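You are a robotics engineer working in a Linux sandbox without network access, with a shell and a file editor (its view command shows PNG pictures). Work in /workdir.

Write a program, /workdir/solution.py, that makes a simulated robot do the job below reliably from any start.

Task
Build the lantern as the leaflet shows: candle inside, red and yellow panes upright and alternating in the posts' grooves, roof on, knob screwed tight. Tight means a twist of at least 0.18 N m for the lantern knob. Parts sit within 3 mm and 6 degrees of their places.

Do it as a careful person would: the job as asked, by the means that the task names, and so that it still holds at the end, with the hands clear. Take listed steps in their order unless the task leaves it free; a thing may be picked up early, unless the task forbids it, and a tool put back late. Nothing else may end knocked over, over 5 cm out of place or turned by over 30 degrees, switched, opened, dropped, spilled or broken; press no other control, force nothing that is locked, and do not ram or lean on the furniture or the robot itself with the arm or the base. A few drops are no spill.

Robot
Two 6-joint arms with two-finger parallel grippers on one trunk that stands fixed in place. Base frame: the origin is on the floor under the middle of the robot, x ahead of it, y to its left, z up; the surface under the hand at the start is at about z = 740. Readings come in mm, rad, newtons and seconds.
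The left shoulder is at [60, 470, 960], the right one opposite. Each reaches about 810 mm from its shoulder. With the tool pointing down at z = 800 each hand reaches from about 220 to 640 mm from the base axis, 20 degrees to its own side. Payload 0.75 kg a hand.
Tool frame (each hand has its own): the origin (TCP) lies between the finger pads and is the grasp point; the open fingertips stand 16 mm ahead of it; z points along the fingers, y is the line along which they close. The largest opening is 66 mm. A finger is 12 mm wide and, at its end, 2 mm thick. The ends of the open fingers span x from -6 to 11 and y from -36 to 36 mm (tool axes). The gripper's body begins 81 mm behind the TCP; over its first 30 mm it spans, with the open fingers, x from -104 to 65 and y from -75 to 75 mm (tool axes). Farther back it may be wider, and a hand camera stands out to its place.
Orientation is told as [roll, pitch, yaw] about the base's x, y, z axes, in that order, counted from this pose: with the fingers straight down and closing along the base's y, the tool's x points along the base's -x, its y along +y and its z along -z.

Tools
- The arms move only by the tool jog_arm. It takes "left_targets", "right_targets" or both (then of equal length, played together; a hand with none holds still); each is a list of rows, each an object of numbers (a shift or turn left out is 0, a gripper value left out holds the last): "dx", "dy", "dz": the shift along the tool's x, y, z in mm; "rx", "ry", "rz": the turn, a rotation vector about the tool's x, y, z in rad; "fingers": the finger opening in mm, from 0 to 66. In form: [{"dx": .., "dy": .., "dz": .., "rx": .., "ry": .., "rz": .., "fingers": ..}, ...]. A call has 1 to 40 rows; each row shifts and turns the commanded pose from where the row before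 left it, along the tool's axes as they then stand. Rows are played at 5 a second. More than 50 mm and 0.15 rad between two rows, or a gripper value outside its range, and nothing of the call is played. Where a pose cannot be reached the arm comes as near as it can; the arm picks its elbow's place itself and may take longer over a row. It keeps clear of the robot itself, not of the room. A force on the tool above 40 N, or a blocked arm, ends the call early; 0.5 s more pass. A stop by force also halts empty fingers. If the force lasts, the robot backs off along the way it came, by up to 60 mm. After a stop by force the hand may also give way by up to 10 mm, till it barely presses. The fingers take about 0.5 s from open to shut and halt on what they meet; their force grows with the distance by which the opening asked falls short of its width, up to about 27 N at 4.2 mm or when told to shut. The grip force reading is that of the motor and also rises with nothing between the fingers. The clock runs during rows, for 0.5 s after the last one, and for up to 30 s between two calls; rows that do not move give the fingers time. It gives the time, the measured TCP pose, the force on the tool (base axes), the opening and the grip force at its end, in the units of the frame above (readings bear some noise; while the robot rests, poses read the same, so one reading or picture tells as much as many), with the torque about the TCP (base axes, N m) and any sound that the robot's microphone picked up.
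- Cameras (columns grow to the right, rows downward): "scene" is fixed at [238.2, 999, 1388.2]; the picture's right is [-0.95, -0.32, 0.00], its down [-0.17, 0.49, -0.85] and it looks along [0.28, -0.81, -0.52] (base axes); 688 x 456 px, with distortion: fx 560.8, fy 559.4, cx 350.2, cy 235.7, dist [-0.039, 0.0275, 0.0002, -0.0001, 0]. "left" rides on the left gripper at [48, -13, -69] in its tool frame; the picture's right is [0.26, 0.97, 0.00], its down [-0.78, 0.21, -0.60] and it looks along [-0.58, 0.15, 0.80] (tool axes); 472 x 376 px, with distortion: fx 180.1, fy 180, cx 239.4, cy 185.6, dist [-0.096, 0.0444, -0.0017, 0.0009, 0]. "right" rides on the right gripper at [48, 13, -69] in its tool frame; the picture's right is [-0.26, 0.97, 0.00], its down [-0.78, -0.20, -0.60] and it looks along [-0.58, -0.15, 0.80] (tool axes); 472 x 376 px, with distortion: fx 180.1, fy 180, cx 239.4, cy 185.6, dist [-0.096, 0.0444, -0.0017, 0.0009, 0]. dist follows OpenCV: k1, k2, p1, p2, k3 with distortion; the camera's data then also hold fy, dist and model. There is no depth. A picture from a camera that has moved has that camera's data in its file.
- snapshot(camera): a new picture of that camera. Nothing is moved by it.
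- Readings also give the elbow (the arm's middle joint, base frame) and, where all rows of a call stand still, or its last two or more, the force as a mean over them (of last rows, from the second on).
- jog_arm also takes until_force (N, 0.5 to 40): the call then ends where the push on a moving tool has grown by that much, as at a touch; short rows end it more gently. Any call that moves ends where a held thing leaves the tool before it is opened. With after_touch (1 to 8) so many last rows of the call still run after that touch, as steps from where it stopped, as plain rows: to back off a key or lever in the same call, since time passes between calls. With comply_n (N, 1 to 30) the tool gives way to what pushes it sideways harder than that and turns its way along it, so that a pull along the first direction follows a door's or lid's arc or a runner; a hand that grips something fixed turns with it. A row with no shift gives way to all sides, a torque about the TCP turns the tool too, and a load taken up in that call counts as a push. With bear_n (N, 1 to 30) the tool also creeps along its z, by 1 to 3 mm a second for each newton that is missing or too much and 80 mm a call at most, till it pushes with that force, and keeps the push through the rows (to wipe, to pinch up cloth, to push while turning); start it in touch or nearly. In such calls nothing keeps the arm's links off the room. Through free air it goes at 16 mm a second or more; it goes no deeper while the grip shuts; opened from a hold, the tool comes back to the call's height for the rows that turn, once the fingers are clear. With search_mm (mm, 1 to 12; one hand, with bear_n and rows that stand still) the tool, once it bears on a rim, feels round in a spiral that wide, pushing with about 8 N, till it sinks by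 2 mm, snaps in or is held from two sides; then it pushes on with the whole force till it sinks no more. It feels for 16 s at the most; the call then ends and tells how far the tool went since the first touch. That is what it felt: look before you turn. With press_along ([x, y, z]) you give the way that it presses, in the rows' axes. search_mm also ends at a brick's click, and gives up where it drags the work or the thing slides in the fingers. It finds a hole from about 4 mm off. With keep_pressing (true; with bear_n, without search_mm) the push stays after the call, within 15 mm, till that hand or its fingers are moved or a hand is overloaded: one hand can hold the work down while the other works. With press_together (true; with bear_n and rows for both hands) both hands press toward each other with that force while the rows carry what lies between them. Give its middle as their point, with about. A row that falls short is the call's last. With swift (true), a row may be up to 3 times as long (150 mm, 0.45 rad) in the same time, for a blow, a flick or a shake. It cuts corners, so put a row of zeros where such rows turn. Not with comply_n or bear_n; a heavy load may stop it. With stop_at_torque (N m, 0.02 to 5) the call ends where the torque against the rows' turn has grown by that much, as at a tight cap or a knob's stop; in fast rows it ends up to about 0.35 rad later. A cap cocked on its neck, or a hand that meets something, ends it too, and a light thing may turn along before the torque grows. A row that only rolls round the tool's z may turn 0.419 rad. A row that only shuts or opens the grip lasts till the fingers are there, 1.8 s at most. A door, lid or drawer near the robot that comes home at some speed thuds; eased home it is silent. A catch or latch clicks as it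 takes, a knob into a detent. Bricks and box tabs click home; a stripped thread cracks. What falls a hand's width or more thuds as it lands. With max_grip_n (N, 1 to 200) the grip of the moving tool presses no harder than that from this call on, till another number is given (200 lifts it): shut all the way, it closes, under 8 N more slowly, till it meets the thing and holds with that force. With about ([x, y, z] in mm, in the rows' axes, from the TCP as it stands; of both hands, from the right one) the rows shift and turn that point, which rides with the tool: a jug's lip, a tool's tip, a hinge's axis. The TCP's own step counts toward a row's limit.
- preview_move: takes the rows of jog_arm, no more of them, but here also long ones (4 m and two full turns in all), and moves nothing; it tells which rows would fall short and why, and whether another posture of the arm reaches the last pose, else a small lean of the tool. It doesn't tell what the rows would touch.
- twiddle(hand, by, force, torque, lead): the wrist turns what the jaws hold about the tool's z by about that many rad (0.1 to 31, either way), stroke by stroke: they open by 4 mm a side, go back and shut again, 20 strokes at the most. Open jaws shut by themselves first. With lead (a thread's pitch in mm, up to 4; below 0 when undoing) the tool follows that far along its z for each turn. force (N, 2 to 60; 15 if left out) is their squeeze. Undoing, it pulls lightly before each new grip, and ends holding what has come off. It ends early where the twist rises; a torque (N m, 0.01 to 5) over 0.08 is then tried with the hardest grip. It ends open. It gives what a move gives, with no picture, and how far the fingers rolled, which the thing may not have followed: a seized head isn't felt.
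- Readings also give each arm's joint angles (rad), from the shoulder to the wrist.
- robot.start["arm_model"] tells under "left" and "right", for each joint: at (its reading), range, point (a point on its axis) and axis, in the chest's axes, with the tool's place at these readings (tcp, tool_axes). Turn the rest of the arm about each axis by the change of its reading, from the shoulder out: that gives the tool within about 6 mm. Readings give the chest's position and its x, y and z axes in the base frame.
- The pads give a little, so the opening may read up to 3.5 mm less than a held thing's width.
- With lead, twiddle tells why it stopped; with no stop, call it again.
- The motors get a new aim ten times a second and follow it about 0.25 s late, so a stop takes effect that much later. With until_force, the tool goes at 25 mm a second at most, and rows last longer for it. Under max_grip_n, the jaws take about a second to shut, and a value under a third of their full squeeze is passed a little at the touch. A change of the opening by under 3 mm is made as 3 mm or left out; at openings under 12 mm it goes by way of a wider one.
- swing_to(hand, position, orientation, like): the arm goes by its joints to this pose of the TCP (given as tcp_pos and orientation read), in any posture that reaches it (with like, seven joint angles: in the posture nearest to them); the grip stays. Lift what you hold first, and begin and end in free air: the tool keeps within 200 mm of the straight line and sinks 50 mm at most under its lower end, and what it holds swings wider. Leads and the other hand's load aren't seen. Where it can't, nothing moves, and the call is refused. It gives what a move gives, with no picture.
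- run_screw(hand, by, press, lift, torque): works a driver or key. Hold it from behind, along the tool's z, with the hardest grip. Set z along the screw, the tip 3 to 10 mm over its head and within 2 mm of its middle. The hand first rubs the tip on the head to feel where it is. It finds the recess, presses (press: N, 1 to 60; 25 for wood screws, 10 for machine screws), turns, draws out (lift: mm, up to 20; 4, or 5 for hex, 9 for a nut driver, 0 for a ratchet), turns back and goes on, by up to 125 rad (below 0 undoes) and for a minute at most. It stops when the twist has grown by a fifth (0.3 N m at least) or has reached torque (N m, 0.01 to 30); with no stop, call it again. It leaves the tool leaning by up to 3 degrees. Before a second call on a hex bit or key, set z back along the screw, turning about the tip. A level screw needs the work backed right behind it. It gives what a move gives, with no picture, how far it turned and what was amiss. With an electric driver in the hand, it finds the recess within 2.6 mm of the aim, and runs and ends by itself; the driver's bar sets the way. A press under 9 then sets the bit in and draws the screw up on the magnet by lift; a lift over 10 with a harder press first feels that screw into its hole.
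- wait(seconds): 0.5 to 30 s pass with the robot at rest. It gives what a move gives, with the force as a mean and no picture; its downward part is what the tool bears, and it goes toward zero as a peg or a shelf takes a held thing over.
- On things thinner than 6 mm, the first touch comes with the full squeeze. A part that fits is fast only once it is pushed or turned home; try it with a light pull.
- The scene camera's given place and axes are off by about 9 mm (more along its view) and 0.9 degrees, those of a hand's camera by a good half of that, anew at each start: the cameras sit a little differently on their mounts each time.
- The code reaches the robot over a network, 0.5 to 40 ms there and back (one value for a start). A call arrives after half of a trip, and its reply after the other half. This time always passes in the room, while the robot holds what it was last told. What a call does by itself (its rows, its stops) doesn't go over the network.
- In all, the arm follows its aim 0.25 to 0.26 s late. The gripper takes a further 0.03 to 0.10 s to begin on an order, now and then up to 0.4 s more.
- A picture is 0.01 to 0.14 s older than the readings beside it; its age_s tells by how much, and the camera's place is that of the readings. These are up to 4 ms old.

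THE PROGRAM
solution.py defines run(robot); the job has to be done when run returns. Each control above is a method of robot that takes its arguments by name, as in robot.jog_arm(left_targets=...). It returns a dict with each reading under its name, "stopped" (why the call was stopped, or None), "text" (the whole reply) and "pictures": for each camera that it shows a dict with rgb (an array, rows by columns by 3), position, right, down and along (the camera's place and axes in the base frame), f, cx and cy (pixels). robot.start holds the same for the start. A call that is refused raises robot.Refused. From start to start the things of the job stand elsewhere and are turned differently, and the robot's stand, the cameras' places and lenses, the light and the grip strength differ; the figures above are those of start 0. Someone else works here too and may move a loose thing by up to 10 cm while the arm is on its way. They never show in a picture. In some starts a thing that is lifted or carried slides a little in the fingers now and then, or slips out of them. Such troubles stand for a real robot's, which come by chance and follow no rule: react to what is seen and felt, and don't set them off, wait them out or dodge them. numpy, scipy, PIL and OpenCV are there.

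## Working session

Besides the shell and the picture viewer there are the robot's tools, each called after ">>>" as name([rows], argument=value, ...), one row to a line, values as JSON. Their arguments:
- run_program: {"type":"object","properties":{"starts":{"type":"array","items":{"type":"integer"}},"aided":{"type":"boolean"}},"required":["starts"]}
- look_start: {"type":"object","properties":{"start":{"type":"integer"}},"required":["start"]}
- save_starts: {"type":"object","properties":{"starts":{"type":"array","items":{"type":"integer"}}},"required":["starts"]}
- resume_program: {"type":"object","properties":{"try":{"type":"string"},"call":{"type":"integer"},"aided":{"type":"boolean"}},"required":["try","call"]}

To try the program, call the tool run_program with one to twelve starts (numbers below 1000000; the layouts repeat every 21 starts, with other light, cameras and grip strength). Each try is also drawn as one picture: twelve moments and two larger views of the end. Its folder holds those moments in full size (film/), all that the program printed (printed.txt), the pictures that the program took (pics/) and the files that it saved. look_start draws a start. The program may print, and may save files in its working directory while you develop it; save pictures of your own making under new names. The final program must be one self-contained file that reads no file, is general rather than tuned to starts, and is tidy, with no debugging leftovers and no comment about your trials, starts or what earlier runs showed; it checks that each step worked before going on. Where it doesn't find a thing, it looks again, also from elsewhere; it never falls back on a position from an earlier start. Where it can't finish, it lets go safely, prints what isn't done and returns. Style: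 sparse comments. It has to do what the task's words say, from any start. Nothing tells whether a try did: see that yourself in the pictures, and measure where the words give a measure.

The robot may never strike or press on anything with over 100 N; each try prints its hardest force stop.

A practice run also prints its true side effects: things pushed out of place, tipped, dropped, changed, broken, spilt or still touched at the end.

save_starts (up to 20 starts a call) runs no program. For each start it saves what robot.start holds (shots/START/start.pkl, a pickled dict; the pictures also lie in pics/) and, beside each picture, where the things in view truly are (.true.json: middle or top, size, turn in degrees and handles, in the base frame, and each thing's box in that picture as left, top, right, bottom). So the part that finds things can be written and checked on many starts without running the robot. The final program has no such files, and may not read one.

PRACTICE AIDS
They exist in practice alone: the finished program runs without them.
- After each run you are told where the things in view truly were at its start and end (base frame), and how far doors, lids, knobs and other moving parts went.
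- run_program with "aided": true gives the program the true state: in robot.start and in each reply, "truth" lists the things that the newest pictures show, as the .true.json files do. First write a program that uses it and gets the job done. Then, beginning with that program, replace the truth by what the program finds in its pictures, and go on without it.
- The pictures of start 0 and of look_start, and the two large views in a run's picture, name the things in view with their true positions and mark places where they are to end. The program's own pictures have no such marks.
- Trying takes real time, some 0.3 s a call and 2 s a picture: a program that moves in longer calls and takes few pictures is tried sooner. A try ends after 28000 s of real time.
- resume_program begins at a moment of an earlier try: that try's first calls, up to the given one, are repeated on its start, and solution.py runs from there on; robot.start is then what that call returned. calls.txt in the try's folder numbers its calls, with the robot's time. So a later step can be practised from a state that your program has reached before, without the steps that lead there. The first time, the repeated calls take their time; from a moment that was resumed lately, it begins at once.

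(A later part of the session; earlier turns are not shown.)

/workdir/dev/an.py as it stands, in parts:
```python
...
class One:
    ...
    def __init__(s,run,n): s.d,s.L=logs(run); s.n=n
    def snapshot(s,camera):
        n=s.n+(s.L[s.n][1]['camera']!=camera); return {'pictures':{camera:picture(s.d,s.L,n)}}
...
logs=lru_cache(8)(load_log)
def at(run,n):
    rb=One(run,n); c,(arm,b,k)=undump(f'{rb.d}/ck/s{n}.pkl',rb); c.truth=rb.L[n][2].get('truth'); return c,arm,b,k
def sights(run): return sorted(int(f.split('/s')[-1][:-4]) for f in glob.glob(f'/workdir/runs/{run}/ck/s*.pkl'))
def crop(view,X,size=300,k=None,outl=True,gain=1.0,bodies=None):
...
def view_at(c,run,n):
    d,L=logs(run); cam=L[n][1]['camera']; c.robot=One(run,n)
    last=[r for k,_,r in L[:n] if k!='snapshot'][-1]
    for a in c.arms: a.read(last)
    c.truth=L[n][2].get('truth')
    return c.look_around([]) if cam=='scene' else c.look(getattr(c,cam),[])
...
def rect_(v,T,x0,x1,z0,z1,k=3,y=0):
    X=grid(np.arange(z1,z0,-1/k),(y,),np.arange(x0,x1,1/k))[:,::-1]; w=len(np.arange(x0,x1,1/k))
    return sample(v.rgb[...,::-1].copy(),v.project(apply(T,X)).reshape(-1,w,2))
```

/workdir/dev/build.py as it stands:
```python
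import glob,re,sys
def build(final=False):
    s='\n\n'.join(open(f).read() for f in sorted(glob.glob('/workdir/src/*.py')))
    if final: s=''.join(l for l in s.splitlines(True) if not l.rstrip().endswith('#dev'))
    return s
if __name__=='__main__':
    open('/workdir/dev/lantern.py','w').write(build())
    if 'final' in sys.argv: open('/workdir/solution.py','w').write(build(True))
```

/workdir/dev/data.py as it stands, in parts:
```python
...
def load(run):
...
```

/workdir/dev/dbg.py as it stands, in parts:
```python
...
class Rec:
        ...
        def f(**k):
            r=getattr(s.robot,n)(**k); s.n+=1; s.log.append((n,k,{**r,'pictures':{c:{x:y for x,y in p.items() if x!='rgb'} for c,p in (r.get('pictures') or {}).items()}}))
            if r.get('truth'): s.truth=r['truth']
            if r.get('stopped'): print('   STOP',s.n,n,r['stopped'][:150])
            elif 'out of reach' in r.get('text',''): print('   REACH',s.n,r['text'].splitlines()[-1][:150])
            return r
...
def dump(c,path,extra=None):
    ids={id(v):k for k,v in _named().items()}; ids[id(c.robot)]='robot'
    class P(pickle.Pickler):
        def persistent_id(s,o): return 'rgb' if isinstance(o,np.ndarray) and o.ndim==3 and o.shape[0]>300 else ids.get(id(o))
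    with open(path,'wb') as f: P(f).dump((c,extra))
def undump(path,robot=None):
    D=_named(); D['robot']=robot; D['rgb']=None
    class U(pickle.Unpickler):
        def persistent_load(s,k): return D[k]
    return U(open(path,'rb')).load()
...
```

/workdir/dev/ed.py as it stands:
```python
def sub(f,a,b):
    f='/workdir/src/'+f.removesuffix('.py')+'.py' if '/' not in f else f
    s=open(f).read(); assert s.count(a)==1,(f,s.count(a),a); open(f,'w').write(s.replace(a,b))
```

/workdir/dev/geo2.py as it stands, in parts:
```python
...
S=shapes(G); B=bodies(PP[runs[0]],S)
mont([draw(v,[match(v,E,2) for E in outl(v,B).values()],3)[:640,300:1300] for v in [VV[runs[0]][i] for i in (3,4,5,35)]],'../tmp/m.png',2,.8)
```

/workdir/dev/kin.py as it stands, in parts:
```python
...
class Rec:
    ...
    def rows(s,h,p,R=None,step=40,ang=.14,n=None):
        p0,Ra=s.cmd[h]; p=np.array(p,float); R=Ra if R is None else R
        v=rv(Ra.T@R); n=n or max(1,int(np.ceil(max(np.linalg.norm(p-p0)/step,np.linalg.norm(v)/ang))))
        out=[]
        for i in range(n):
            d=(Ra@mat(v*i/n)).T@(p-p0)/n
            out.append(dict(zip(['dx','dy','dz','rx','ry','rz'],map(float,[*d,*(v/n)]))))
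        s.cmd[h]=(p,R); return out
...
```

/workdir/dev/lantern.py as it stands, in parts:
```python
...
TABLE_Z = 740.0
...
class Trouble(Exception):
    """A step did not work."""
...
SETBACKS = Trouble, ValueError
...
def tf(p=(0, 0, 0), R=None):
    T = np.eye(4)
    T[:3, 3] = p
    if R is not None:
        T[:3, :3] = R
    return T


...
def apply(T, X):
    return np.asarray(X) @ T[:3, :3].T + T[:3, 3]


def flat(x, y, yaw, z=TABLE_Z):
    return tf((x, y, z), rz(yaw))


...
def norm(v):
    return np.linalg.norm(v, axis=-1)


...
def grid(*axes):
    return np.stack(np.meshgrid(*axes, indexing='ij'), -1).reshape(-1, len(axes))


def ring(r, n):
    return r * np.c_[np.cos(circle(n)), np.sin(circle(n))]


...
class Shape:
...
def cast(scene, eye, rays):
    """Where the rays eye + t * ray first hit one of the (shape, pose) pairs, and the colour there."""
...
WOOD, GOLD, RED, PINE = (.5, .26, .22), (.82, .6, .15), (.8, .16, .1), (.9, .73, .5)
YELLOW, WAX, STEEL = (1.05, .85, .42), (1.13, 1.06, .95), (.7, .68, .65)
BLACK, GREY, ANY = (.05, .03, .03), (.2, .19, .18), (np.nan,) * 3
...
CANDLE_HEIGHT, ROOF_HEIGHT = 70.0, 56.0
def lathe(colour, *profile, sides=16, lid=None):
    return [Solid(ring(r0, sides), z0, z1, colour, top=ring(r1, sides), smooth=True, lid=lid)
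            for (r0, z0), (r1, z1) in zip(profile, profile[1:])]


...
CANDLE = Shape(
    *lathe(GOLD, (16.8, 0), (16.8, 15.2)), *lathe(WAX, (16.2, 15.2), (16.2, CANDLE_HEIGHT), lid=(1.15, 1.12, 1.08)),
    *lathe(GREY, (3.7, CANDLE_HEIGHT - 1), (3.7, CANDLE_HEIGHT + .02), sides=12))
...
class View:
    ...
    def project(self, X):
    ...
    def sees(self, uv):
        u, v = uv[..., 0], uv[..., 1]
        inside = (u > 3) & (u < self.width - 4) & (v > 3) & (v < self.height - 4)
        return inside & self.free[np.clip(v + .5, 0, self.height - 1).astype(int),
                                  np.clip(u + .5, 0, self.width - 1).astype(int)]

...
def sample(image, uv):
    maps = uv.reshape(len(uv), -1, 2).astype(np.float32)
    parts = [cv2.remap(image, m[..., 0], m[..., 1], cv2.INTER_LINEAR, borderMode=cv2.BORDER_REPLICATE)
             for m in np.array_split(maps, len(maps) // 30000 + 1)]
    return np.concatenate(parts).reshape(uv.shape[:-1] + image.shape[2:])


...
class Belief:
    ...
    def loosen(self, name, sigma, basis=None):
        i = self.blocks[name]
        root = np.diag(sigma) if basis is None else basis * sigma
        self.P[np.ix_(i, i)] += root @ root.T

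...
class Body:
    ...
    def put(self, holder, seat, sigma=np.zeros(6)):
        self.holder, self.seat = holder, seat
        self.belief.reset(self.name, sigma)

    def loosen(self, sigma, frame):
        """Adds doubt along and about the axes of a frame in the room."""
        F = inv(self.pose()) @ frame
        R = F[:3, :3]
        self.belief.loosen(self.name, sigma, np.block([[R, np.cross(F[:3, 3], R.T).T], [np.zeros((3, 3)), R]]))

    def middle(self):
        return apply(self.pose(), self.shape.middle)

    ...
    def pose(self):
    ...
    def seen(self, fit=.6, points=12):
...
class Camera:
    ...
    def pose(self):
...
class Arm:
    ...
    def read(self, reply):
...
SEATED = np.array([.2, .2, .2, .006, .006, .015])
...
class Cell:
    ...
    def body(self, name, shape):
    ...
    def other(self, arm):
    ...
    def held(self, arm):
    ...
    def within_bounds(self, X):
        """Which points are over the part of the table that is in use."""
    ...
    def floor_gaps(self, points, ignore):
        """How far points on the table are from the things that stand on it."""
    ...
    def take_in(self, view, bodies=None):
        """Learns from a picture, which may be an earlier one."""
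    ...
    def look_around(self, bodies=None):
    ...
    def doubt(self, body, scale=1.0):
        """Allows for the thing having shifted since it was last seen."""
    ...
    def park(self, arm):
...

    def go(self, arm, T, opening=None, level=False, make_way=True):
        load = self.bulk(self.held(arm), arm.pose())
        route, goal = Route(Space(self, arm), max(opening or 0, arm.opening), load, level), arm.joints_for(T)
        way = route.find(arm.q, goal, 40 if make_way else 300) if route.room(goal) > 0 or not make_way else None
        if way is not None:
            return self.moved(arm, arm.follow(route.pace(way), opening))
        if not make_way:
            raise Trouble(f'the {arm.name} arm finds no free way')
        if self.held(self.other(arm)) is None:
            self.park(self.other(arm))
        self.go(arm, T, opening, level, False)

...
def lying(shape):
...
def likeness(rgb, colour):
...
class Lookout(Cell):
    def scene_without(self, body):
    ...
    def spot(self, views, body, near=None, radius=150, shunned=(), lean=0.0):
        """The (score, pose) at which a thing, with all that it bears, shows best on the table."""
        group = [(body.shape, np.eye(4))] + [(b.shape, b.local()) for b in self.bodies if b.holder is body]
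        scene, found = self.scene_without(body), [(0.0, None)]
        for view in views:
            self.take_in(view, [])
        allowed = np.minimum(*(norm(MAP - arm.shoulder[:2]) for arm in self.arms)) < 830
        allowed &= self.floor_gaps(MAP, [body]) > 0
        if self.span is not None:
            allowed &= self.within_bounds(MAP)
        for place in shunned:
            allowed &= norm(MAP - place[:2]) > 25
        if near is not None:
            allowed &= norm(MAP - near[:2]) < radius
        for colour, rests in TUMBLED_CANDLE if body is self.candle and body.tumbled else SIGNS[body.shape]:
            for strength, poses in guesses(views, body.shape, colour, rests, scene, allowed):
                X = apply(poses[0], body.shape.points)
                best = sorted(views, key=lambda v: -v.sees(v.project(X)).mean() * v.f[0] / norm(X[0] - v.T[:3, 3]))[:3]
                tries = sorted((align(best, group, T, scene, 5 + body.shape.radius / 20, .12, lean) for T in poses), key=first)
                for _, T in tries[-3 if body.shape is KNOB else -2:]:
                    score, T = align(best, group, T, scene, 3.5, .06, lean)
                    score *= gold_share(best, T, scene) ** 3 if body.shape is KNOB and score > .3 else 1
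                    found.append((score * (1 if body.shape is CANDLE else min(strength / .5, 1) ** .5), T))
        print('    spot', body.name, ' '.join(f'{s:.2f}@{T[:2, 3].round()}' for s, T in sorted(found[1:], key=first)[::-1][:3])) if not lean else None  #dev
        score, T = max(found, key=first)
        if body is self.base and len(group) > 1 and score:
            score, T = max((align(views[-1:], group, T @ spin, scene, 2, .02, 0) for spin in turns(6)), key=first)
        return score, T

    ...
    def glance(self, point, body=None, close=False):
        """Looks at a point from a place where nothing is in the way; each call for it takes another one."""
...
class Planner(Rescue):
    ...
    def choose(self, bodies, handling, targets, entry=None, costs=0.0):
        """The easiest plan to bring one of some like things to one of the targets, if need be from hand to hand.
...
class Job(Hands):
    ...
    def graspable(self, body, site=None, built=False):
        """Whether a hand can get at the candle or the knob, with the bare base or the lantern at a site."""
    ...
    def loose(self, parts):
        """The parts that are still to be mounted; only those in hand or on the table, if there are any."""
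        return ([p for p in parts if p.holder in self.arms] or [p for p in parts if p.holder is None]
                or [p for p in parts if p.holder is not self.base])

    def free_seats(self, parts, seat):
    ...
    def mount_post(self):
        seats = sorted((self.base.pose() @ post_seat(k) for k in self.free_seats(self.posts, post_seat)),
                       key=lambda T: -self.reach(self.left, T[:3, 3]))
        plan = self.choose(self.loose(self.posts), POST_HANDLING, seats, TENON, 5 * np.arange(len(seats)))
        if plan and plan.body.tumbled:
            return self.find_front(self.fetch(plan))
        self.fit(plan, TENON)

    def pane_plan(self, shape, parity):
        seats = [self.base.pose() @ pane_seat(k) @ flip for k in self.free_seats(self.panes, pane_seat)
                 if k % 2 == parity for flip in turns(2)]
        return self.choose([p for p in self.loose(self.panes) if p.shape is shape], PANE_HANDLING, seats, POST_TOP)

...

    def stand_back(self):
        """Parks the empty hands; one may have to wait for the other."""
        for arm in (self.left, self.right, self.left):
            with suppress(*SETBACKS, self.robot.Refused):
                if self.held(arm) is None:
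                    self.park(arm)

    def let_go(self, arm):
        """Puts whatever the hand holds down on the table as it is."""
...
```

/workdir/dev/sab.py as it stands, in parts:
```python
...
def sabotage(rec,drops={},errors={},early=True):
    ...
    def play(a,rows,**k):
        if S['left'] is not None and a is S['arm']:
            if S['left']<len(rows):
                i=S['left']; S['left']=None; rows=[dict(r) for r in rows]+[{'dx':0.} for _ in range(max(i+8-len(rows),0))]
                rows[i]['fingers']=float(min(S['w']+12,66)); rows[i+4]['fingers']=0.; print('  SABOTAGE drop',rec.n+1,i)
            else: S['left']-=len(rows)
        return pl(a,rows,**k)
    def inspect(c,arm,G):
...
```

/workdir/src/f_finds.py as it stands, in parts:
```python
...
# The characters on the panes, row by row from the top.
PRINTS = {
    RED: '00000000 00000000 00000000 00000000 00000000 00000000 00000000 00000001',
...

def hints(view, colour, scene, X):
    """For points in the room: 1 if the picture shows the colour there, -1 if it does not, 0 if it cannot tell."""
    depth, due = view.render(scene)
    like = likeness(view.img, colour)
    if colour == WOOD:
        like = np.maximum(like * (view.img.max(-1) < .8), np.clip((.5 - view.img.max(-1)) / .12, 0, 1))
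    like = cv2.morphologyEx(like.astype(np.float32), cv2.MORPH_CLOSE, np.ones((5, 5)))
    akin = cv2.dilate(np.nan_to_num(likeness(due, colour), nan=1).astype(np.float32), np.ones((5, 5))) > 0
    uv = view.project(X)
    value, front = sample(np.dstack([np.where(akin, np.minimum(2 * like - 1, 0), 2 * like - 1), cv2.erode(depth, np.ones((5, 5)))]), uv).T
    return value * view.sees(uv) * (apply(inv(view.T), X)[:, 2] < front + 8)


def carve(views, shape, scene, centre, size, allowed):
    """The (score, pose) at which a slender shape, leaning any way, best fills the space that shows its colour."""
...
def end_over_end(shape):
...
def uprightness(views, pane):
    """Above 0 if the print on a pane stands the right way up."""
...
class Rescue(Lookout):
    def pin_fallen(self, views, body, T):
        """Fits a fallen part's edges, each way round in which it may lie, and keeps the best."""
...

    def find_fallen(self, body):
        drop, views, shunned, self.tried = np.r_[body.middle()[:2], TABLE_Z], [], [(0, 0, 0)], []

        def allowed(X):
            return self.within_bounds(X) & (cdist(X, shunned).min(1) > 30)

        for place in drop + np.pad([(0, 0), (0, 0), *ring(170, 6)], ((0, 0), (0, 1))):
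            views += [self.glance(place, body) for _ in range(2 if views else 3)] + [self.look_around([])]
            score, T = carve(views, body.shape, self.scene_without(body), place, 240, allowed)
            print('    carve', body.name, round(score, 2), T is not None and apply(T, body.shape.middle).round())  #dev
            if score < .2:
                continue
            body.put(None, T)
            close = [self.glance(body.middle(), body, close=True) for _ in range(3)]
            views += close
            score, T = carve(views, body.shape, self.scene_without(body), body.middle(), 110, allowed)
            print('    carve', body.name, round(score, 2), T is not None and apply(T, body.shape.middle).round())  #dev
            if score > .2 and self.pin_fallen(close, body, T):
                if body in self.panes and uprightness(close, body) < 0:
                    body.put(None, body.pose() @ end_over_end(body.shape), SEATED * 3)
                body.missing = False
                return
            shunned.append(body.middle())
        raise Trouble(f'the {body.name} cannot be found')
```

View /workdir/tmp/m.png

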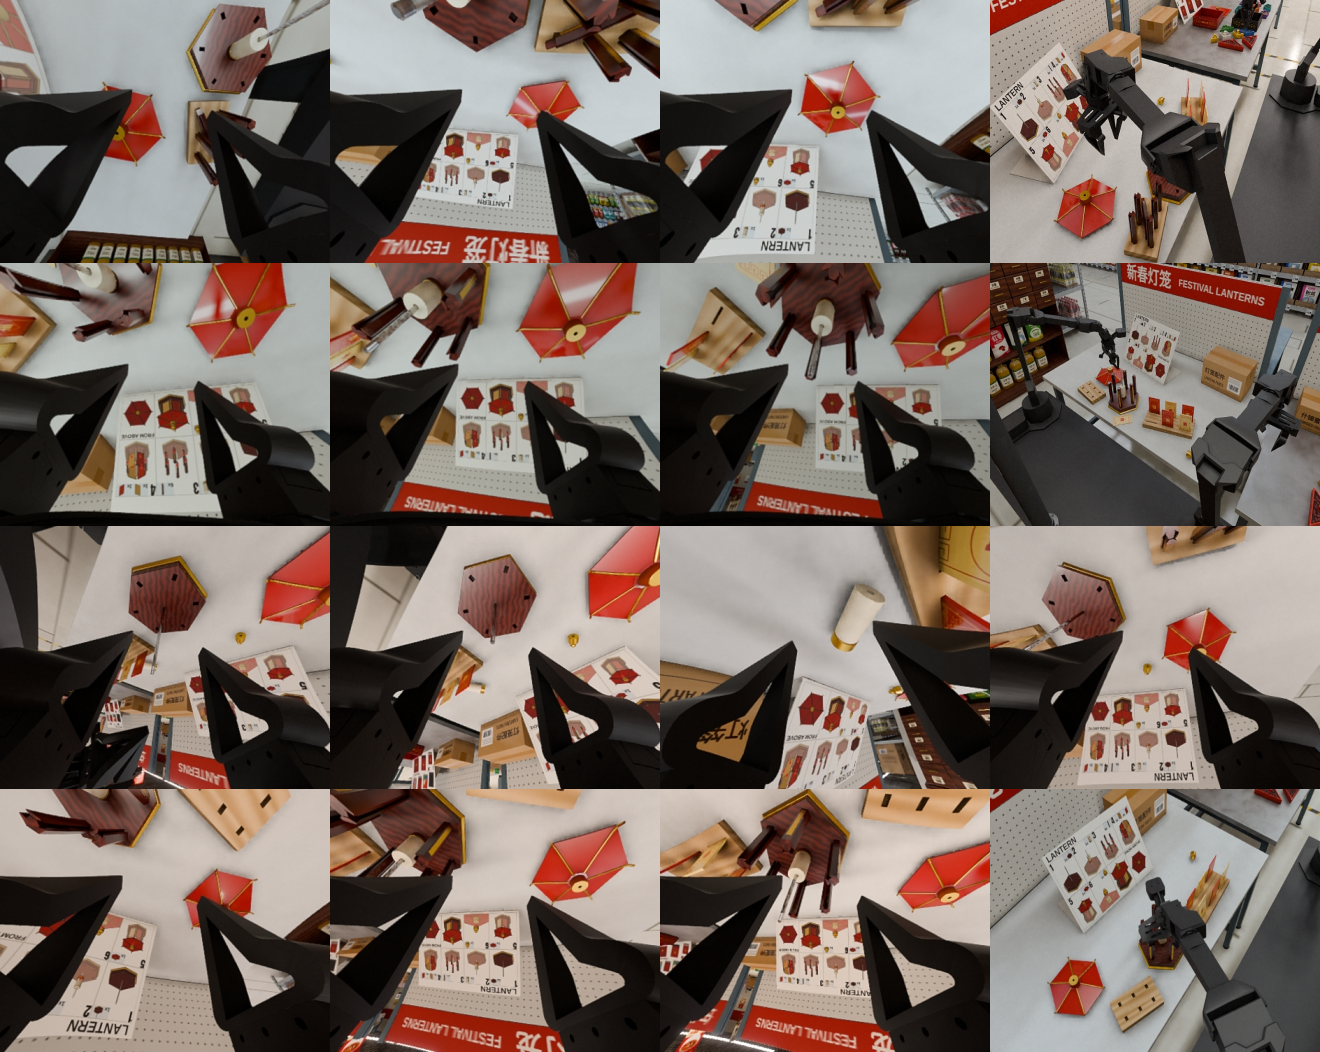

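```bash
cd /workdir && python3 - <<'E'
import pickle
for run,n in (('027_start7',166),('028_start12',439),('026_start4',59)):
    L=pickle.load(open(f'runs/{run}/log.pkl','rb'))
    for m in (n-2,n-1,n):
        c,k,r=L[m]
        if c=='jog_arm': print(run,m,len(k.get('left_targets',k.get('right_targets'))),r['time'],r['stopped'],r['left_tcp_pos'],r['left_grip_width'],r['text'].splitlines()[-1][:150] if m==n else '', [l for l in r['text'].splitlines() if 'thud' in l or 'sound' in l.lower()])
L=pickle.load(open(f'runs/030_start15/log.pkl','rb')); r=L[318][2]; print([l for l in r['text'].splitlines() if not l.startswith(('left','right','chest'))],[k for k in r if not k.startswith(('left','right'))])
E
grep -h "STOP" runs/02[6-8]*/out.txt runs/030*/out.txt | grep -v "torque\|force on" | head -5; sed -n '/TROUBLE 48/,$p' runs/030_start18/out.txt | grep "TROUBLE\|drag\|fetch\|site" | head -14 | cut -c1-120; python3 dev/tr.py 030_start18 candle 48 300
```

```text
027_start7 164 3 369.4 None [359.6, 395.7, 864.9] 17.1  []
027_start7 165 6 371.1 None [360.0, 395.8, 890.5] 17.1  []
027_start7 166 35 379.5 stopped in row 33 (left hand): the held thing left the tool; the commanded pose is now the measured one [462.4, 315.1, 939.6] 0.0 stopped in row 33 (left hand): the held thing left the tool; the commanded pose is now the measured one ['heard: thud']
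028_start12 437 5 931.5 None [678.3, 487.0, 799.5] 53.9  []
028_start12 438 3 932.8 None [678.5, 487.0, 799.4] 33.1  []
028_start12 439 6 935.1 stopped in row 6 (left hand): the held thing left the tool; the commanded pose is now the measured one [679.3, 487.3, 823.2] 0.0 stopped in row 6 (left hand): the held thing left the tool; the commanded pose is now the measured one []
026_start4 57 13 176.2 None [430.8, 136.8, 956.5] 5.6  []
026_start4 59 8 179.1 stopped in row 6 (left hand): the held thing left the tool; the commanded pose is now the measured one [422.8, 126.5, 938.4] 0.0 stopped in row 6 (left hand): the held thing left the tool; the commanded pose is now the measured one []
['time: 675.8', 'heard: thud'] ['stopped', 'text', 'time', 'chest position', 'chest axes', 'heard', 'truth', 'pictures']
   STOP 59 jog_arm stopped in row 6 (left hand): the held thing left the tool; the commanded pose is now the measured one
   STOP 94 jog_arm stopped in row 5 (left hand): the held thing left the tool; the commanded pose is now the measured one
   STOP 166 jog_arm stopped in row 33 (left hand): the held thing left the tool; the commanded pose is now the measured one
   STOP 439 jog_arm stopped in row 6 (left hand): the held thing left the tool; the commanded pose is now the measured one
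   STOP 572 jog_arm stopped in row 14 (left hand): the held thing left the tool; the commanded pose is now the measured one
  TROUBLE 48 the candle is not where it was @mount_candle/mount/fit/insert/push_home/go/moved
  TROUBLE 88 the candle cannot be found @recover/recover/find
site [408. 182.] cost 24.2 now 0.2 ['candle']
drag candle right [ 571. -103.  790.] [ 571. -203.  790.] [90. 40.  0.]
  TROUBLE 105 the candle is not where it was @arrange/shift/bring_within_reach/drag
  TROUBLE 140 the candle cannot be found @recover/recover/find
  TROUBLE 186 the candle cannot be found @recover/recover/find
  TROUBLE 217 the candle cannot be found @recover/recover/find
site [408. 183.] cost 24.2 now 0.2 ['candle']
  TROUBLE 231 the candle lies out of reach @arrange/shift/bring_within_reach/drag
site [408. 183.] cost 24.2 now 0.2 ['candle']
  TROUBLE 233 the candle lies out of reach @arrange/shift/bring_within_reach/drag
site [408. 183.] cost 24.2 now 0.2 ['candle']
  TROUBLE 235 the candle lies out of reach @arrange/shift/bring_within_reach/drag
48:573 -98 757 119 91; 103:575 -93 756 119 91; 104:572 -96 756 120 91
```

```bash
cd /workdir && grep -l "STOP 572" runs/02*/out.txt; grep -B6 -h "STOP 572" runs/02*/out.txt | cut -c1-110 | head -4; cd dev; python3 - <<'E'
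from an import *
run='030_start15'; c,_=undump(f'/workdir/runs/{run}/ck/r318.pkl',One(run,0)); d,L=logs(run)
c.panes[0].put(None,tf((600,0,700)))
P=np.array([355,180,741.]); ims=[]
for n in range(319,723):
    if L[n][0]=='snapshot' and any('pane' in t['name'] and t['centre'][2]<745 for t in L[n][2]['truth']):
        v=view_at(c,run,n); X=P+grid((-60,60),(-60,60),(0,))
        if v.sees(v.project(P[None]))[0] and (L[n][1]['camera']!='scene' or len(ims)<2):
            a=crop(v,X,160,outl=False); px=sample(v.img,v.project(P+grid((-20,20),(-20,20),(0,)))); print(n,L[n][1]['camera'],np.median(px,0),end='; ')
            v.rgb=np.dstack([(likeness(v.img,YELLOW)*255).astype('uint8')]*3); ims.append(np.vstack([a,crop(v,X,160,outl=False)]))
            if len(ims)==8: break
cv2.imwrite('../tmp/m.png',np.hstack(ims))
E
```

```text
326 scene [1.16 1.06 0.87]; 328 left [1.06 0.89 0.74]; 333 right [1.08 0.91 0.69]; 337 left [1.01 0.81 0.67]; 341 left [0.87 0.74 0.65]; 344 left [0.67 0.53 0.42]; 359 left [1.11 0.98 0.8 ]; 361 left [1.12 0.98 0.83]; 
```

View /workdir/tmp/m.png

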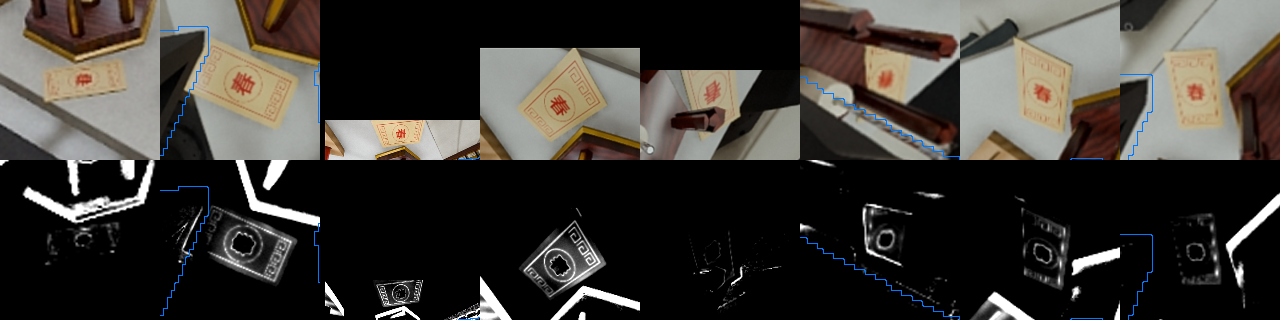

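```bash
cd /workdir && grep -l "STOP 572" runs/03*/out.txt; grep -B5 -A3 -h "STOP 572" runs/03*/out.txt | cut -c1-110 ; cd dev; python3 - <<'E'
from an import *
run='030_start18'; c,_=undump(f'/workdir/runs/{run}/ck/r231.pkl',One(run,0)); d,L=logs(run)
print(c.candle.middle(),c.candle.pose()[:3,2]); T=c.candle.pose()
P=c.candle.middle(); ims=[]
for n in list(range(49,230)):
    if L[n][0]=='snapshot' and any('candle' in t['name'] for t in L[n][2]['truth']) and norm(L[n][2]['pictures'][L[n][1]['camera']]['position']-P)<330:
        v=view_at(c,run,n); X=P+grid((-40,40),(-40,40),(0,))
        if v.sees(v.project(P[None]))[0]:
            c.candle.put(None,T); c.doubt(c.candle,2); c.take_in(v)
            a=crop(v,X,160,outl=False); px=sample(v.img,v.project(apply(T,grid((-8,8),(-8,8),(30,50))))); print(n,np.median(px,0),f'{c.candle.fit:.2f}/{c.candle.points}',end='; ')
            ims.append(np.vstack([a,crop(v,X,160)]))
            if len(ims)==8: break
cv2.imwrite('../tmp/m.png',np.hstack(ims))
E
```

```text
runs/030_start3/out.txt
   knob h=5.2 friction=0.13 snug=False t=1065
   knob h=4.7 friction=0.13 snug=False t=1086
   knob h=3.7 friction=0.08 snug=False t=1104
   knob h=3.1 friction=0.14 snug=False t=1122
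   knob h=2.2 friction=0.11 snug=False t=1142
   STOP 572 jog_arm stopped in row 14 (left hand): the held thing left the tool; the commanded pose is now the
    sight ['knob'] 1.0 [0.35]
    sight ['knob'] 5 [0.88]
   knob h=1.0 friction=0.12 snug=True t=1159
[498.26 -31.96 756.8 ] [0.04 1.   0.  ]
57 [0.6  0.38 0.19] 0.54/28; 61 [0.62 0.43 0.23] 0.55/20; 65 [0.69 0.41 0.24] 0.33/59; 69 [0.62 0.43 0.24] 0.56/25; 73 [0.62 0.43 0.23] 0.51/26; 77 [0.61 0.42 0.23] 0.55/25; 84 [0.56 0.28 0.14] 0.33/68; 88 [0.56 0.27 0.14] 0.30/68; 
```

View /workdir/tmp/m.png

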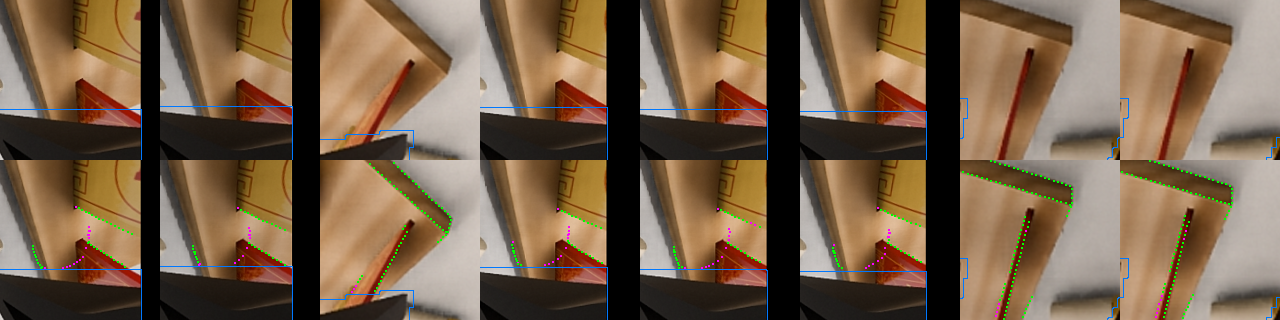

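```bash
cd /workdir/dev; cat > x.py <<'E'
from an import *
run='030_start18'; c,_=undump(f'/workdir/runs/{run}/ck/r231.pkl',One(run,0)); d,L=logs(run)
T=flat(573,-98,np.radians(33+180))@lying(CANDLE); c.candle.put(None,T)
P=c.candle.middle(); ims=[]; seen=[]
for n in list(range(49,230)):
    if L[n][0]!='snapshot': continue
    e=np.array(L[n][2]['pictures'][L[n][1]['camera']]['position'])
    if norm(e-P)<400 and all(norm(e-s)>20 for s in seen):
        v=view_at(c,run,n); X=P+grid((-40,40),(-40,40),(0,)); seen.append(e)
        if v.sees(v.project(P[None]))[0]:
            c.candle.put(None,T); c.doubt(c.candle,5); c.take_in(v)
            a=crop(v,X,160,outl=False); px=sample(v.img,v.project(apply(T,grid((-8,8),(-8,8),(30,50))))); print(n,np.median(px,0),f'{c.candle.fit:.2f}/{c.candle.points}',end='; ')
            ims.append(np.vstack([a,crop(v,X,160)]))
            if len(ims)==8: break
cv2.imwrite('../tmp/m.png',np.hstack(ims))
E
python3 x.py
```

```text
57 [1.07 1.03 0.95] 0.59/161; 65 [1.01 0.96 0.89] 0.67/50; 91 [1.06 1.03 0.96] 0.60/87; 93 [1.01 0.96 0.89] 0.69/60; 95 [1.02 0.98 0.91] 0.68/129; 101 [1.03 0.98 0.91] 0.51/178; 108 [1.03 1.   0.93] 0.65/71; 112 [1.03 0.99 0.93] 0.27/39; 
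```

View /workdir/tmp/m.png

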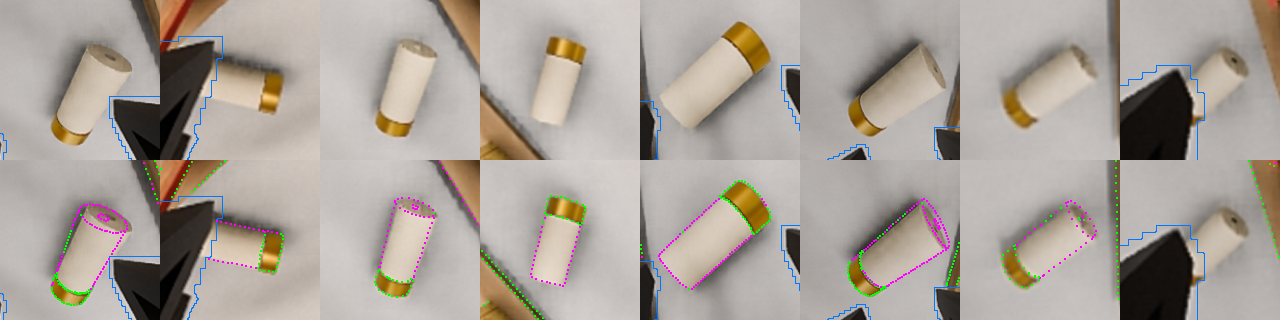

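```bash
cd /workdir/dev; cat > x.py <<'E'
from an import *
acc={}
for run in ('030_start1','030_start3'):
  d,L=logs(run)
  for n in sights(run):
    if not 190<n<440: continue
    c,arm,b,k=at(run,n)
    if L[n][0]!='snapshot': continue
    cam=L[n][1]['camera']; eye=(c.scene if cam=='scene' else getattr(c,cam).camera).pose()[:3,3]; f=560 if cam=='scene' else 180
    G=[(p,apply(inv(p.pose()),eye)-p.shape.middle) for p in c.panes]; G=[(p,r) for p,r in G if abs(r[1])/(r@r)*f>.5]
    if not G: continue
    v=view_at(c,run,n); c.take_in(v)
    for p,ray in G:
        side=-np.sign(ray[1]); X=apply(p.pose(),grid(np.linspace(14,-14,32),(-1.5*side,),side*np.linspace(-14,14,32))[:,::-1]+p.shape.middle); uv=v.project(X)
        if v.sees(uv).all() and (cast([(o.shape,o.pose()) for o in c.bodies if o is not p],eye,X-eye)[0]>1).all():
            acc.setdefault((p.shape.solids[0].colour==RED,side),[]).append((abs(ray[1])/(ray@ray)*f,sample(v.img,uv).reshape(32,32,3)))
pickle.dump(acc,open('../tmp/acc.pkl','wb')); rows=[]
for k,A in sorted(acc.items()):
    A.sort(key=lambda a:-a[0]); print(k,len(A),round(A[0][0],2))
    I=[np.mean([a[1] for a in A],0)]+[a[1] for a in A[:9]]; I+=[I[0]*0]*(10-len(I))
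    rows.append(np.hstack([cv2.resize(np.clip(i[...,::-1]*230,0,255).astype('uint8'),(80,80)) for i in I]))
cv2.imwrite('../tmp/m.png',np.vstack(rows))
E
python3 x.py
```

```text
(False, np.float64(-1.0)) 3 0.55
(False, np.float64(1.0)) 1 0.61
(True, np.float64(1.0)) 1 0.6
```

View /workdir/tmp/m.png

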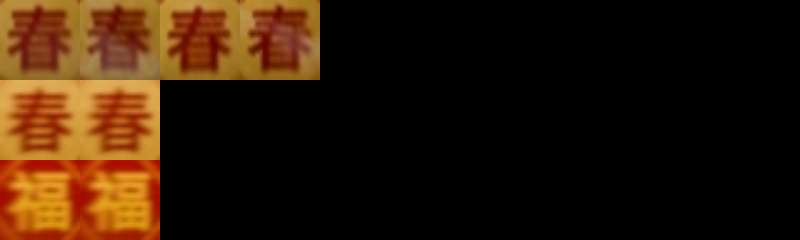

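```bash
cd /workdir/dev; cp ../tmp/acc.pkl ../tmp/acc5.pkl; sed -i 's/\*f>.5\]/*f>.3]/' x.py && python3 x.py && python3 - <<'E'
import pickle,numpy as np,cv2
np.set_printoptions(precision=2,suppress=True,linewidth=200)
A=pickle.load(open('../tmp/acc.pkl','rb'))
for red in (True,False):
    S=sorted([(r,im,k[1]) for k,v in A.items() if k[0]==red for r,im in v],key=lambda a:-a[0])
    for n in (8,10,12):
        def ink(im): g=cv2.resize(im[...,1]*(1 if red else -1),(n,n),interpolation=cv2.INTER_AREA); return (g-g.mean())/g.std()
        T=ink(S[0][1]); T=np.mean([ink(s[1]) for s in S[:12] if (ink(s[1])*T).mean()>.7],0); T=np.round(9*(T-T.min())/np.ptp(T)); Z=(T-T.mean())/T.std()
        D=np.array([(ink(s[1])*(Z-Z[::-1,::-1])).mean() for s in S])
        print(red,n,round((Z*Z[::-1,::-1]).mean(),2),np.percentile(D,[0,10,50,90]),' '.join(''.join(str(int(x)) for x in r) for r in T) if n==10 else '')
E
```

```text
(False, np.float64(-1.0)) 20 0.55
(False, np.float64(1.0)) 3 0.61
(True, np.float64(-1.0)) 7 0.43
(True, np.float64(1.0)) 10 0.6
True 8 0.84 [0.01 0.08 0.14 0.29] 
True 10 0.85 [0.02 0.06 0.14 0.28] 1321111231 2363577753 2587788842 1378787841 0378799941 1598999861 1376889861 1165778852 1133444442 0210000120
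True 12 0.83 [0.02 0.08 0.16 0.29] 
False 8 0.85 [0.01 0.05 0.13 0.22] 
False 10 0.86 [0.   0.05 0.13 0.21] 1000210012 0245765421 0367977721 0378877631 1579779751 1389779731 1578668741 1258778422 2257677422 3233333323
False 12 0.81 [0.02 0.07 0.16 0.25] 
```

```bash
cd /workdir/dev; python3 - <<'E'
import pickle,numpy as np,cv2
from ed import sub
A=pickle.load(open('../tmp/acc.pkl','rb')); out={}
for red in (True,False):
    S=sorted([(r,im,k[1]) for k,v in A.items() if k[0]==red for r,im in v],key=lambda a:-a[0]); n=12
    def ink(im): g=cv2.resize(im[...,1]*(1 if red else -1),(n,n),interpolation=cv2.INTER_AREA); return (g-g.mean())/g.std()
    T=ink(S[0][1]); T=np.mean([ink(s[1]) for s in S[:8] if (ink(s[1])*T).mean()>.7],0); T=np.round(9*(T-T.min())/np.ptp(T))
    R=[''.join(str(int(x)) for x in r) for r in T]; out[red]=' '.join(R[:6]),' '.join(R[6:])
s=open('/workdir/src/f_finds.py').read(); a=s.index('PRINTS = {'); b=s.index('def hints')
s=s[:a]+f"""PRINTS = {{
    RED: '{out[True][0]} '
         '{out[True][1]}',
    YELLOW: '{out[False][0]} '
            '{out[False][1]}'}}
# A pane that lies flat mirrors the lamps and looks pale.
TINTS = {{RED: [(1, .48, .42)], YELLOW: [(1.1, .97, .76), (1, .6, .5)], WOOD: [WOOD]}}


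"""+s[b:]
open('/workdir/src/f_finds.py','w').write(s)
sub('f_finds','''    like = likeness(view.img, colour)
''','''    like, akin = (np.max([likeness(image, tint) for tint in TINTS[colour]], 0) for image in (view.img, due))
''')
sub('f_finds','np.nan_to_num(likeness(due, colour), nan=1)','np.nan_to_num(akin, nan=1)')
s=open('/workdir/src/f_finds.py').read(); a=s.index('    def find_fallen')
s=s[:a]+'''    def find_fallen(self, body):
        """Looks for a post or a pane below where it slipped, then farther and farther around."""
        drop, shunned, self.tried = np.r_[body.middle()[:2], TABLE_Z], [(0, 0, 0)], []
        self.stand_back()
        views = [self.look_around([])]

        def allowed(X):
            return self.within_bounds(X) & (cdist(X, shunned).min(1) > 30)

        def shows(centre, size):
            score, T = carve(views, body.shape, self.scene_without(body), centre, size, allowed)
            print('    carve', body.name, round(score, 2), T is not None and apply(T, body.shape.middle).round())  #dev
            if score > .15:
                body.put(None, T)
            return score > .15

        for shift, size in [((0, 0), 120), ((0, 0), 180), ((0, 0), 240), *product(ring(190, 6), [160])]:
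            place = drop + [*shift, 0]
            views += [self.glance(place, body) for _ in range(2 if len(views) > 1 else 3)]
            if shows(place, size):
                close = [self.glance(body.middle(), body, close=True) for _ in range(3)]
                views += close
                if shows(body.middle(), 110) and self.pin_fallen(close, body, body.pose()):
                    if body in self.panes and uprightness(close, body) < 0:
                        body.put(None, body.pose() @ end_over_end(body.shape), SEATED * 3)
                    body.missing = False
                    return
                shunned.append(body.middle())
        body.put(None, tf(drop))
        raise Trouble(f'the {body.name} cannot be found')
'''
open('/workdir/src/f_finds.py','w').write(s)
m='''    def stand_back(self):
        """Parks the empty hands; one may have to wait for the other."""
        for arm in (self.left, self.right, self.left):
            with suppress(*SETBACKS, self.robot.Refused):
                if self.held(arm) is None:
                    self.park(arm)

'''
sub('i_job',m,''); sub('f_cell','    def go(self, arm, T',m+'    def go(self, arm, T')
sub('f_find','''                    found.append((score * (1''','''                    score *= self.floor_gaps(apply(T, body.shape.middle)[:2], [body]) > 0
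                    found.append((score * (1''')
sub('i_job','''        """The parts that are still to be mounted; only those in hand or on the table, if there are any."""
        return ([p for p in parts if p.holder in self.arms] or [p for p in parts if p.holder is None]
                or [p for p in parts if p.holder is not self.base])
''','''        return [part for part in parts if part.holder is not self.base]

    def due(self, parts):
        """The parts to choose from: one that is in a hand comes first, then those that have strayed."""
        return ([p for p in parts if p.holder in self.arms] or [p for p in parts if p.holder is None and self.graspable(p)]
                or self.loose(parts))
''')
sub('i_job','self.choose(self.loose(self.posts)','self.choose(self.due(self.posts)')
sub('i_job','[p for p in self.loose(self.panes) if p.shape is shape]','[p for p in self.due(self.panes) if p.shape is shape]')
sub('/workdir/dev/sab.py',"rows=[dict(r) for r in rows]+[{'dx':0.} for _ in range(max(i+8-len(rows),0))]","rows=[dict(r) for r in rows[:i]]+[{'dx':0.} for _ in range(8)]")
sub('/workdir/dev/sab.py',"print('  SABOTAGE drop',rec.n+1,i)\n","print('  SABOTAGE drop',rec.n+1,i)\n                pl(a,rows,**k); a.command=None; return 'the held thing left the tool'\n")
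E
cd .. ; python3 dev/build.py; cd dev; cat > x.py <<'E'
from an import *
run='030_start15'; c,_=undump(f'/workdir/runs/{run}/ck/r318.pkl',One(run,0)); d,L=logs(run); b=c.panes[0]
b.put(None,tf((600,0,700)))
V={n:view_at(c,run,n) for n in (326,328,337,359,361)}
for ns in ((326,359),(326,359,361),(326,328,337,359,361)):
    s,T=carve([V[n] for n in ns],b.shape,c.scene_without(b),np.array([380,160,740]),120,c.within_bounds); print(round(s,2),apply(T,b.shape.middle),T[:3,1])
close=[V[n] for n in (328,337,361)]
print(c.pin_fallen(close,b,T),b.middle(),b.pose()[:3,1],b.pose()[:3,2],uprightness(close,b))
v=V[337]; cv2.imwrite('../tmp/m.png',np.hstack([crop(v,apply(b.pose(),b.shape.corners),216) for v in close]+[rect_(v,b.pose(),-31,31,0,108,2)]))
run='030_start18'; c,_=undump(f'/workdir/runs/{run}/ck/r48.pkl',One(run,0)); T=flat(573,-98,np.radians(33+180))@lying(CANDLE); c.candle.put(None,T)
V=[view_at(c,run,n) for n in (57,65,91,93,95,101,108)]
for wax,lid in ((WAX,(1.15,1.12,1.08)),((1.3,1.24,1.15),(.85,.78,.68)),((1.2,1.15,1.08),ANY),((1.2,1.15,1.08),(.85,.78,.68))):
    c.candle.shape=Shape(*lathe(GOLD, (16.8, 0), (16.8, 15.2)), *lathe(wax, (16.2, 15.2), (16.2, CANDLE_HEIGHT), lid=lid)); o=[]
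    for v in V: c.candle.put(None,T); c.doubt(c.candle,5); c.candle.loosen([0,0,1,0,0,.08],tf(c.candle.middle())); c.take_in(v); o.append(f'{c.candle.fit:.2f}/{c.candle.points}')
    print(o,c.candle.middle())
E
python3 x.py
```

```text
0.58 [354.39 173.87 742.09] [-0. -0.  1.]
0.62 [355.26 173.97 743.34] [ 0.02 -0.01  1.  ]
0.75 [354.99 173.2  742.26] [-0.    0.01 -1.  ]
    pinned pane 0 [0.74]
    print [0.71 0.76] 0.76
    print [0.89 0.86] 0.72
    print [0.9  0.88] 0.44
True [353.47 172.22 743.03] [ 0.01 -0.02 -1.  ] [-0.74  0.67 -0.02] -3.223134757543478e-07
['0.67/146', '0.76/50', '0.63/80', '0.69/59', '0.70/127', '0.66/162', '0.66/65'] [570.86 -96.61 756.63]
['0.87/148', '0.97/50', '0.99/82', '1.00/59', '0.99/127', '0.85/163', '0.98/67'] [570.75 -94.46 756.31]
['0.99/60', '1.00/28', '1.00/32', '1.00/25', '0.98/59', '0.99/70', '1.00/25'] [571.21 -95.72 756.51]
['0.91/99', '1.00/28', '0.99/53', '1.00/25', '0.98/59', '0.91/109', '0.98/41'] [571.04 -94.9  756.37]
```

View /workdir/tmp/m.png

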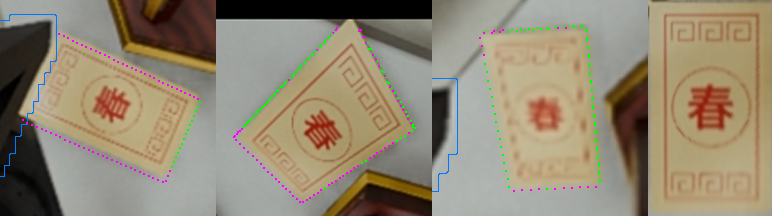

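```bash
cd /workdir/dev; cat > x.py <<'E'
from an import *
run='030_start15'; c,_=undump(f'/workdir/runs/{run}/ck/r318.pkl',One(run,0)); d,L=logs(run); b=c.panes[0]
b.put(None,tf((600,0,700)))
V={n:view_at(c,run,n) for n in (326,328,337,359,361)}
s,T=carve(list(V.values()),b.shape,c.scene_without(b),np.array([380,160,740]),120,c.within_bounds); c.pin_fallen([V[n] for n in (328,337,361)],b,T); T=b.pose()
A=pickle.load(open('../tmp/acc.pkl','rb')); F=[]
for v in V.values():
    ray=apply(inv(T),v.T[:3,3])-b.shape.middle; side=-np.sign(ray[1]); X=apply(T,grid(np.linspace(14,-14,32),(-1.5*side,),side*np.linspace(-14,14,32))[:,::-1]+b.shape.middle)
    F.append((abs(ray[1])/(ray@ray)*v.f[0],sample(v.img,v.project(X)).reshape(32,32,3)))
A[False,0]=F; pickle.dump(A,open('../tmp/acc2.pkl','wb'))
E
python3 x.py >/dev/null; cat > x.py <<'E'
import pickle,numpy as np,cv2
np.set_printoptions(precision=2,suppress=True,linewidth=200)
A=pickle.load(open('../tmp/acc2.pkl','rb')); out={}; ims=[]
for red in (True,False):
    S=sorted([(r,im[...,1]*(1 if red else -1)) for k,v in A.items() if k[0]==red for r,im in v],key=lambda a:-a[0])
    hp=lambda g:g-cv2.GaussianBlur(g,(0,0),2.5)
    ref=hp(S[0][1])[3:29,3:29]; P=[]
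    for r,g in S[:(3 if red else 5)]:
        m=cv2.matchTemplate(hp(g),ref,cv2.TM_CCOEFF_NORMED); i,j=np.unravel_index(m.argmax(),m.shape); P.append(hp(g)[i:i+26,j:j+26])
    for n in (13,16):
        T=cv2.resize(np.mean(P,0),(n,n),interpolation=cv2.INTER_AREA); T=np.round(9*(T-T.min())/np.ptp(T)); out[red]=T
        U=cv2.resize(T,(26,26),interpolation=cv2.INTER_CUBIC); ims.append(cv2.resize(U*28,(130,130)).clip(0,255).astype('uint8'))
        D=np.array([[cv2.matchTemplate(hp(g),u.copy(),cv2.TM_CCOEFF_NORMED).max() for u in (U,U[::-1,::-1])] for r,g in S])
        print(red,n,(D[:,0]-D[:,1]))
    print(np.array([r for r,g in S]))
pickle.dump(out,open('../tmp/prints.pkl','wb')); cv2.imwrite('../tmp/m.png',np.hstack(ims))
E
python3 x.py
```

```text
True 13 [0.58 0.61 0.54 0.54 0.34 0.5  0.34 0.34 0.4  0.44 0.54 0.49 0.52 0.39 0.4  0.41 0.41]
True 16 [0.56 0.6  0.52 0.55 0.35 0.51 0.35 0.34 0.4  0.45 0.55 0.49 0.54 0.41 0.39 0.43 0.39]
[0.6  0.46 0.45 0.45 0.43 0.42 0.41 0.37 0.37 0.36 0.34 0.34 0.33 0.33 0.33 0.32 0.3 ]
False 13 [ 0.62  0.62  0.43  0.62  0.6   0.56  0.6  -0.11  0.34  0.43  0.63  0.51  0.58  0.56  0.61  0.44  0.52  0.58  0.58  0.45  0.59  0.64  0.62  0.62  0.41  0.63  0.6   0.08]
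False 16 [ 0.67  0.67  0.51  0.67  0.65  0.59  0.62 -0.16  0.43  0.43  0.64  0.56  0.62  0.56  0.63  0.46  0.5   0.61  0.6   0.44  0.6   0.65  0.63  0.62  0.42  0.64  0.62  0.1 ]
[0.76 0.72 0.61 0.55 0.53 0.51 0.49 0.47 0.46 0.44 0.44 0.44 0.39 0.37 0.37 0.36 0.36 0.35 0.34 0.34 0.33 0.33 0.33 0.32 0.31 0.3  0.3  0.24]
```

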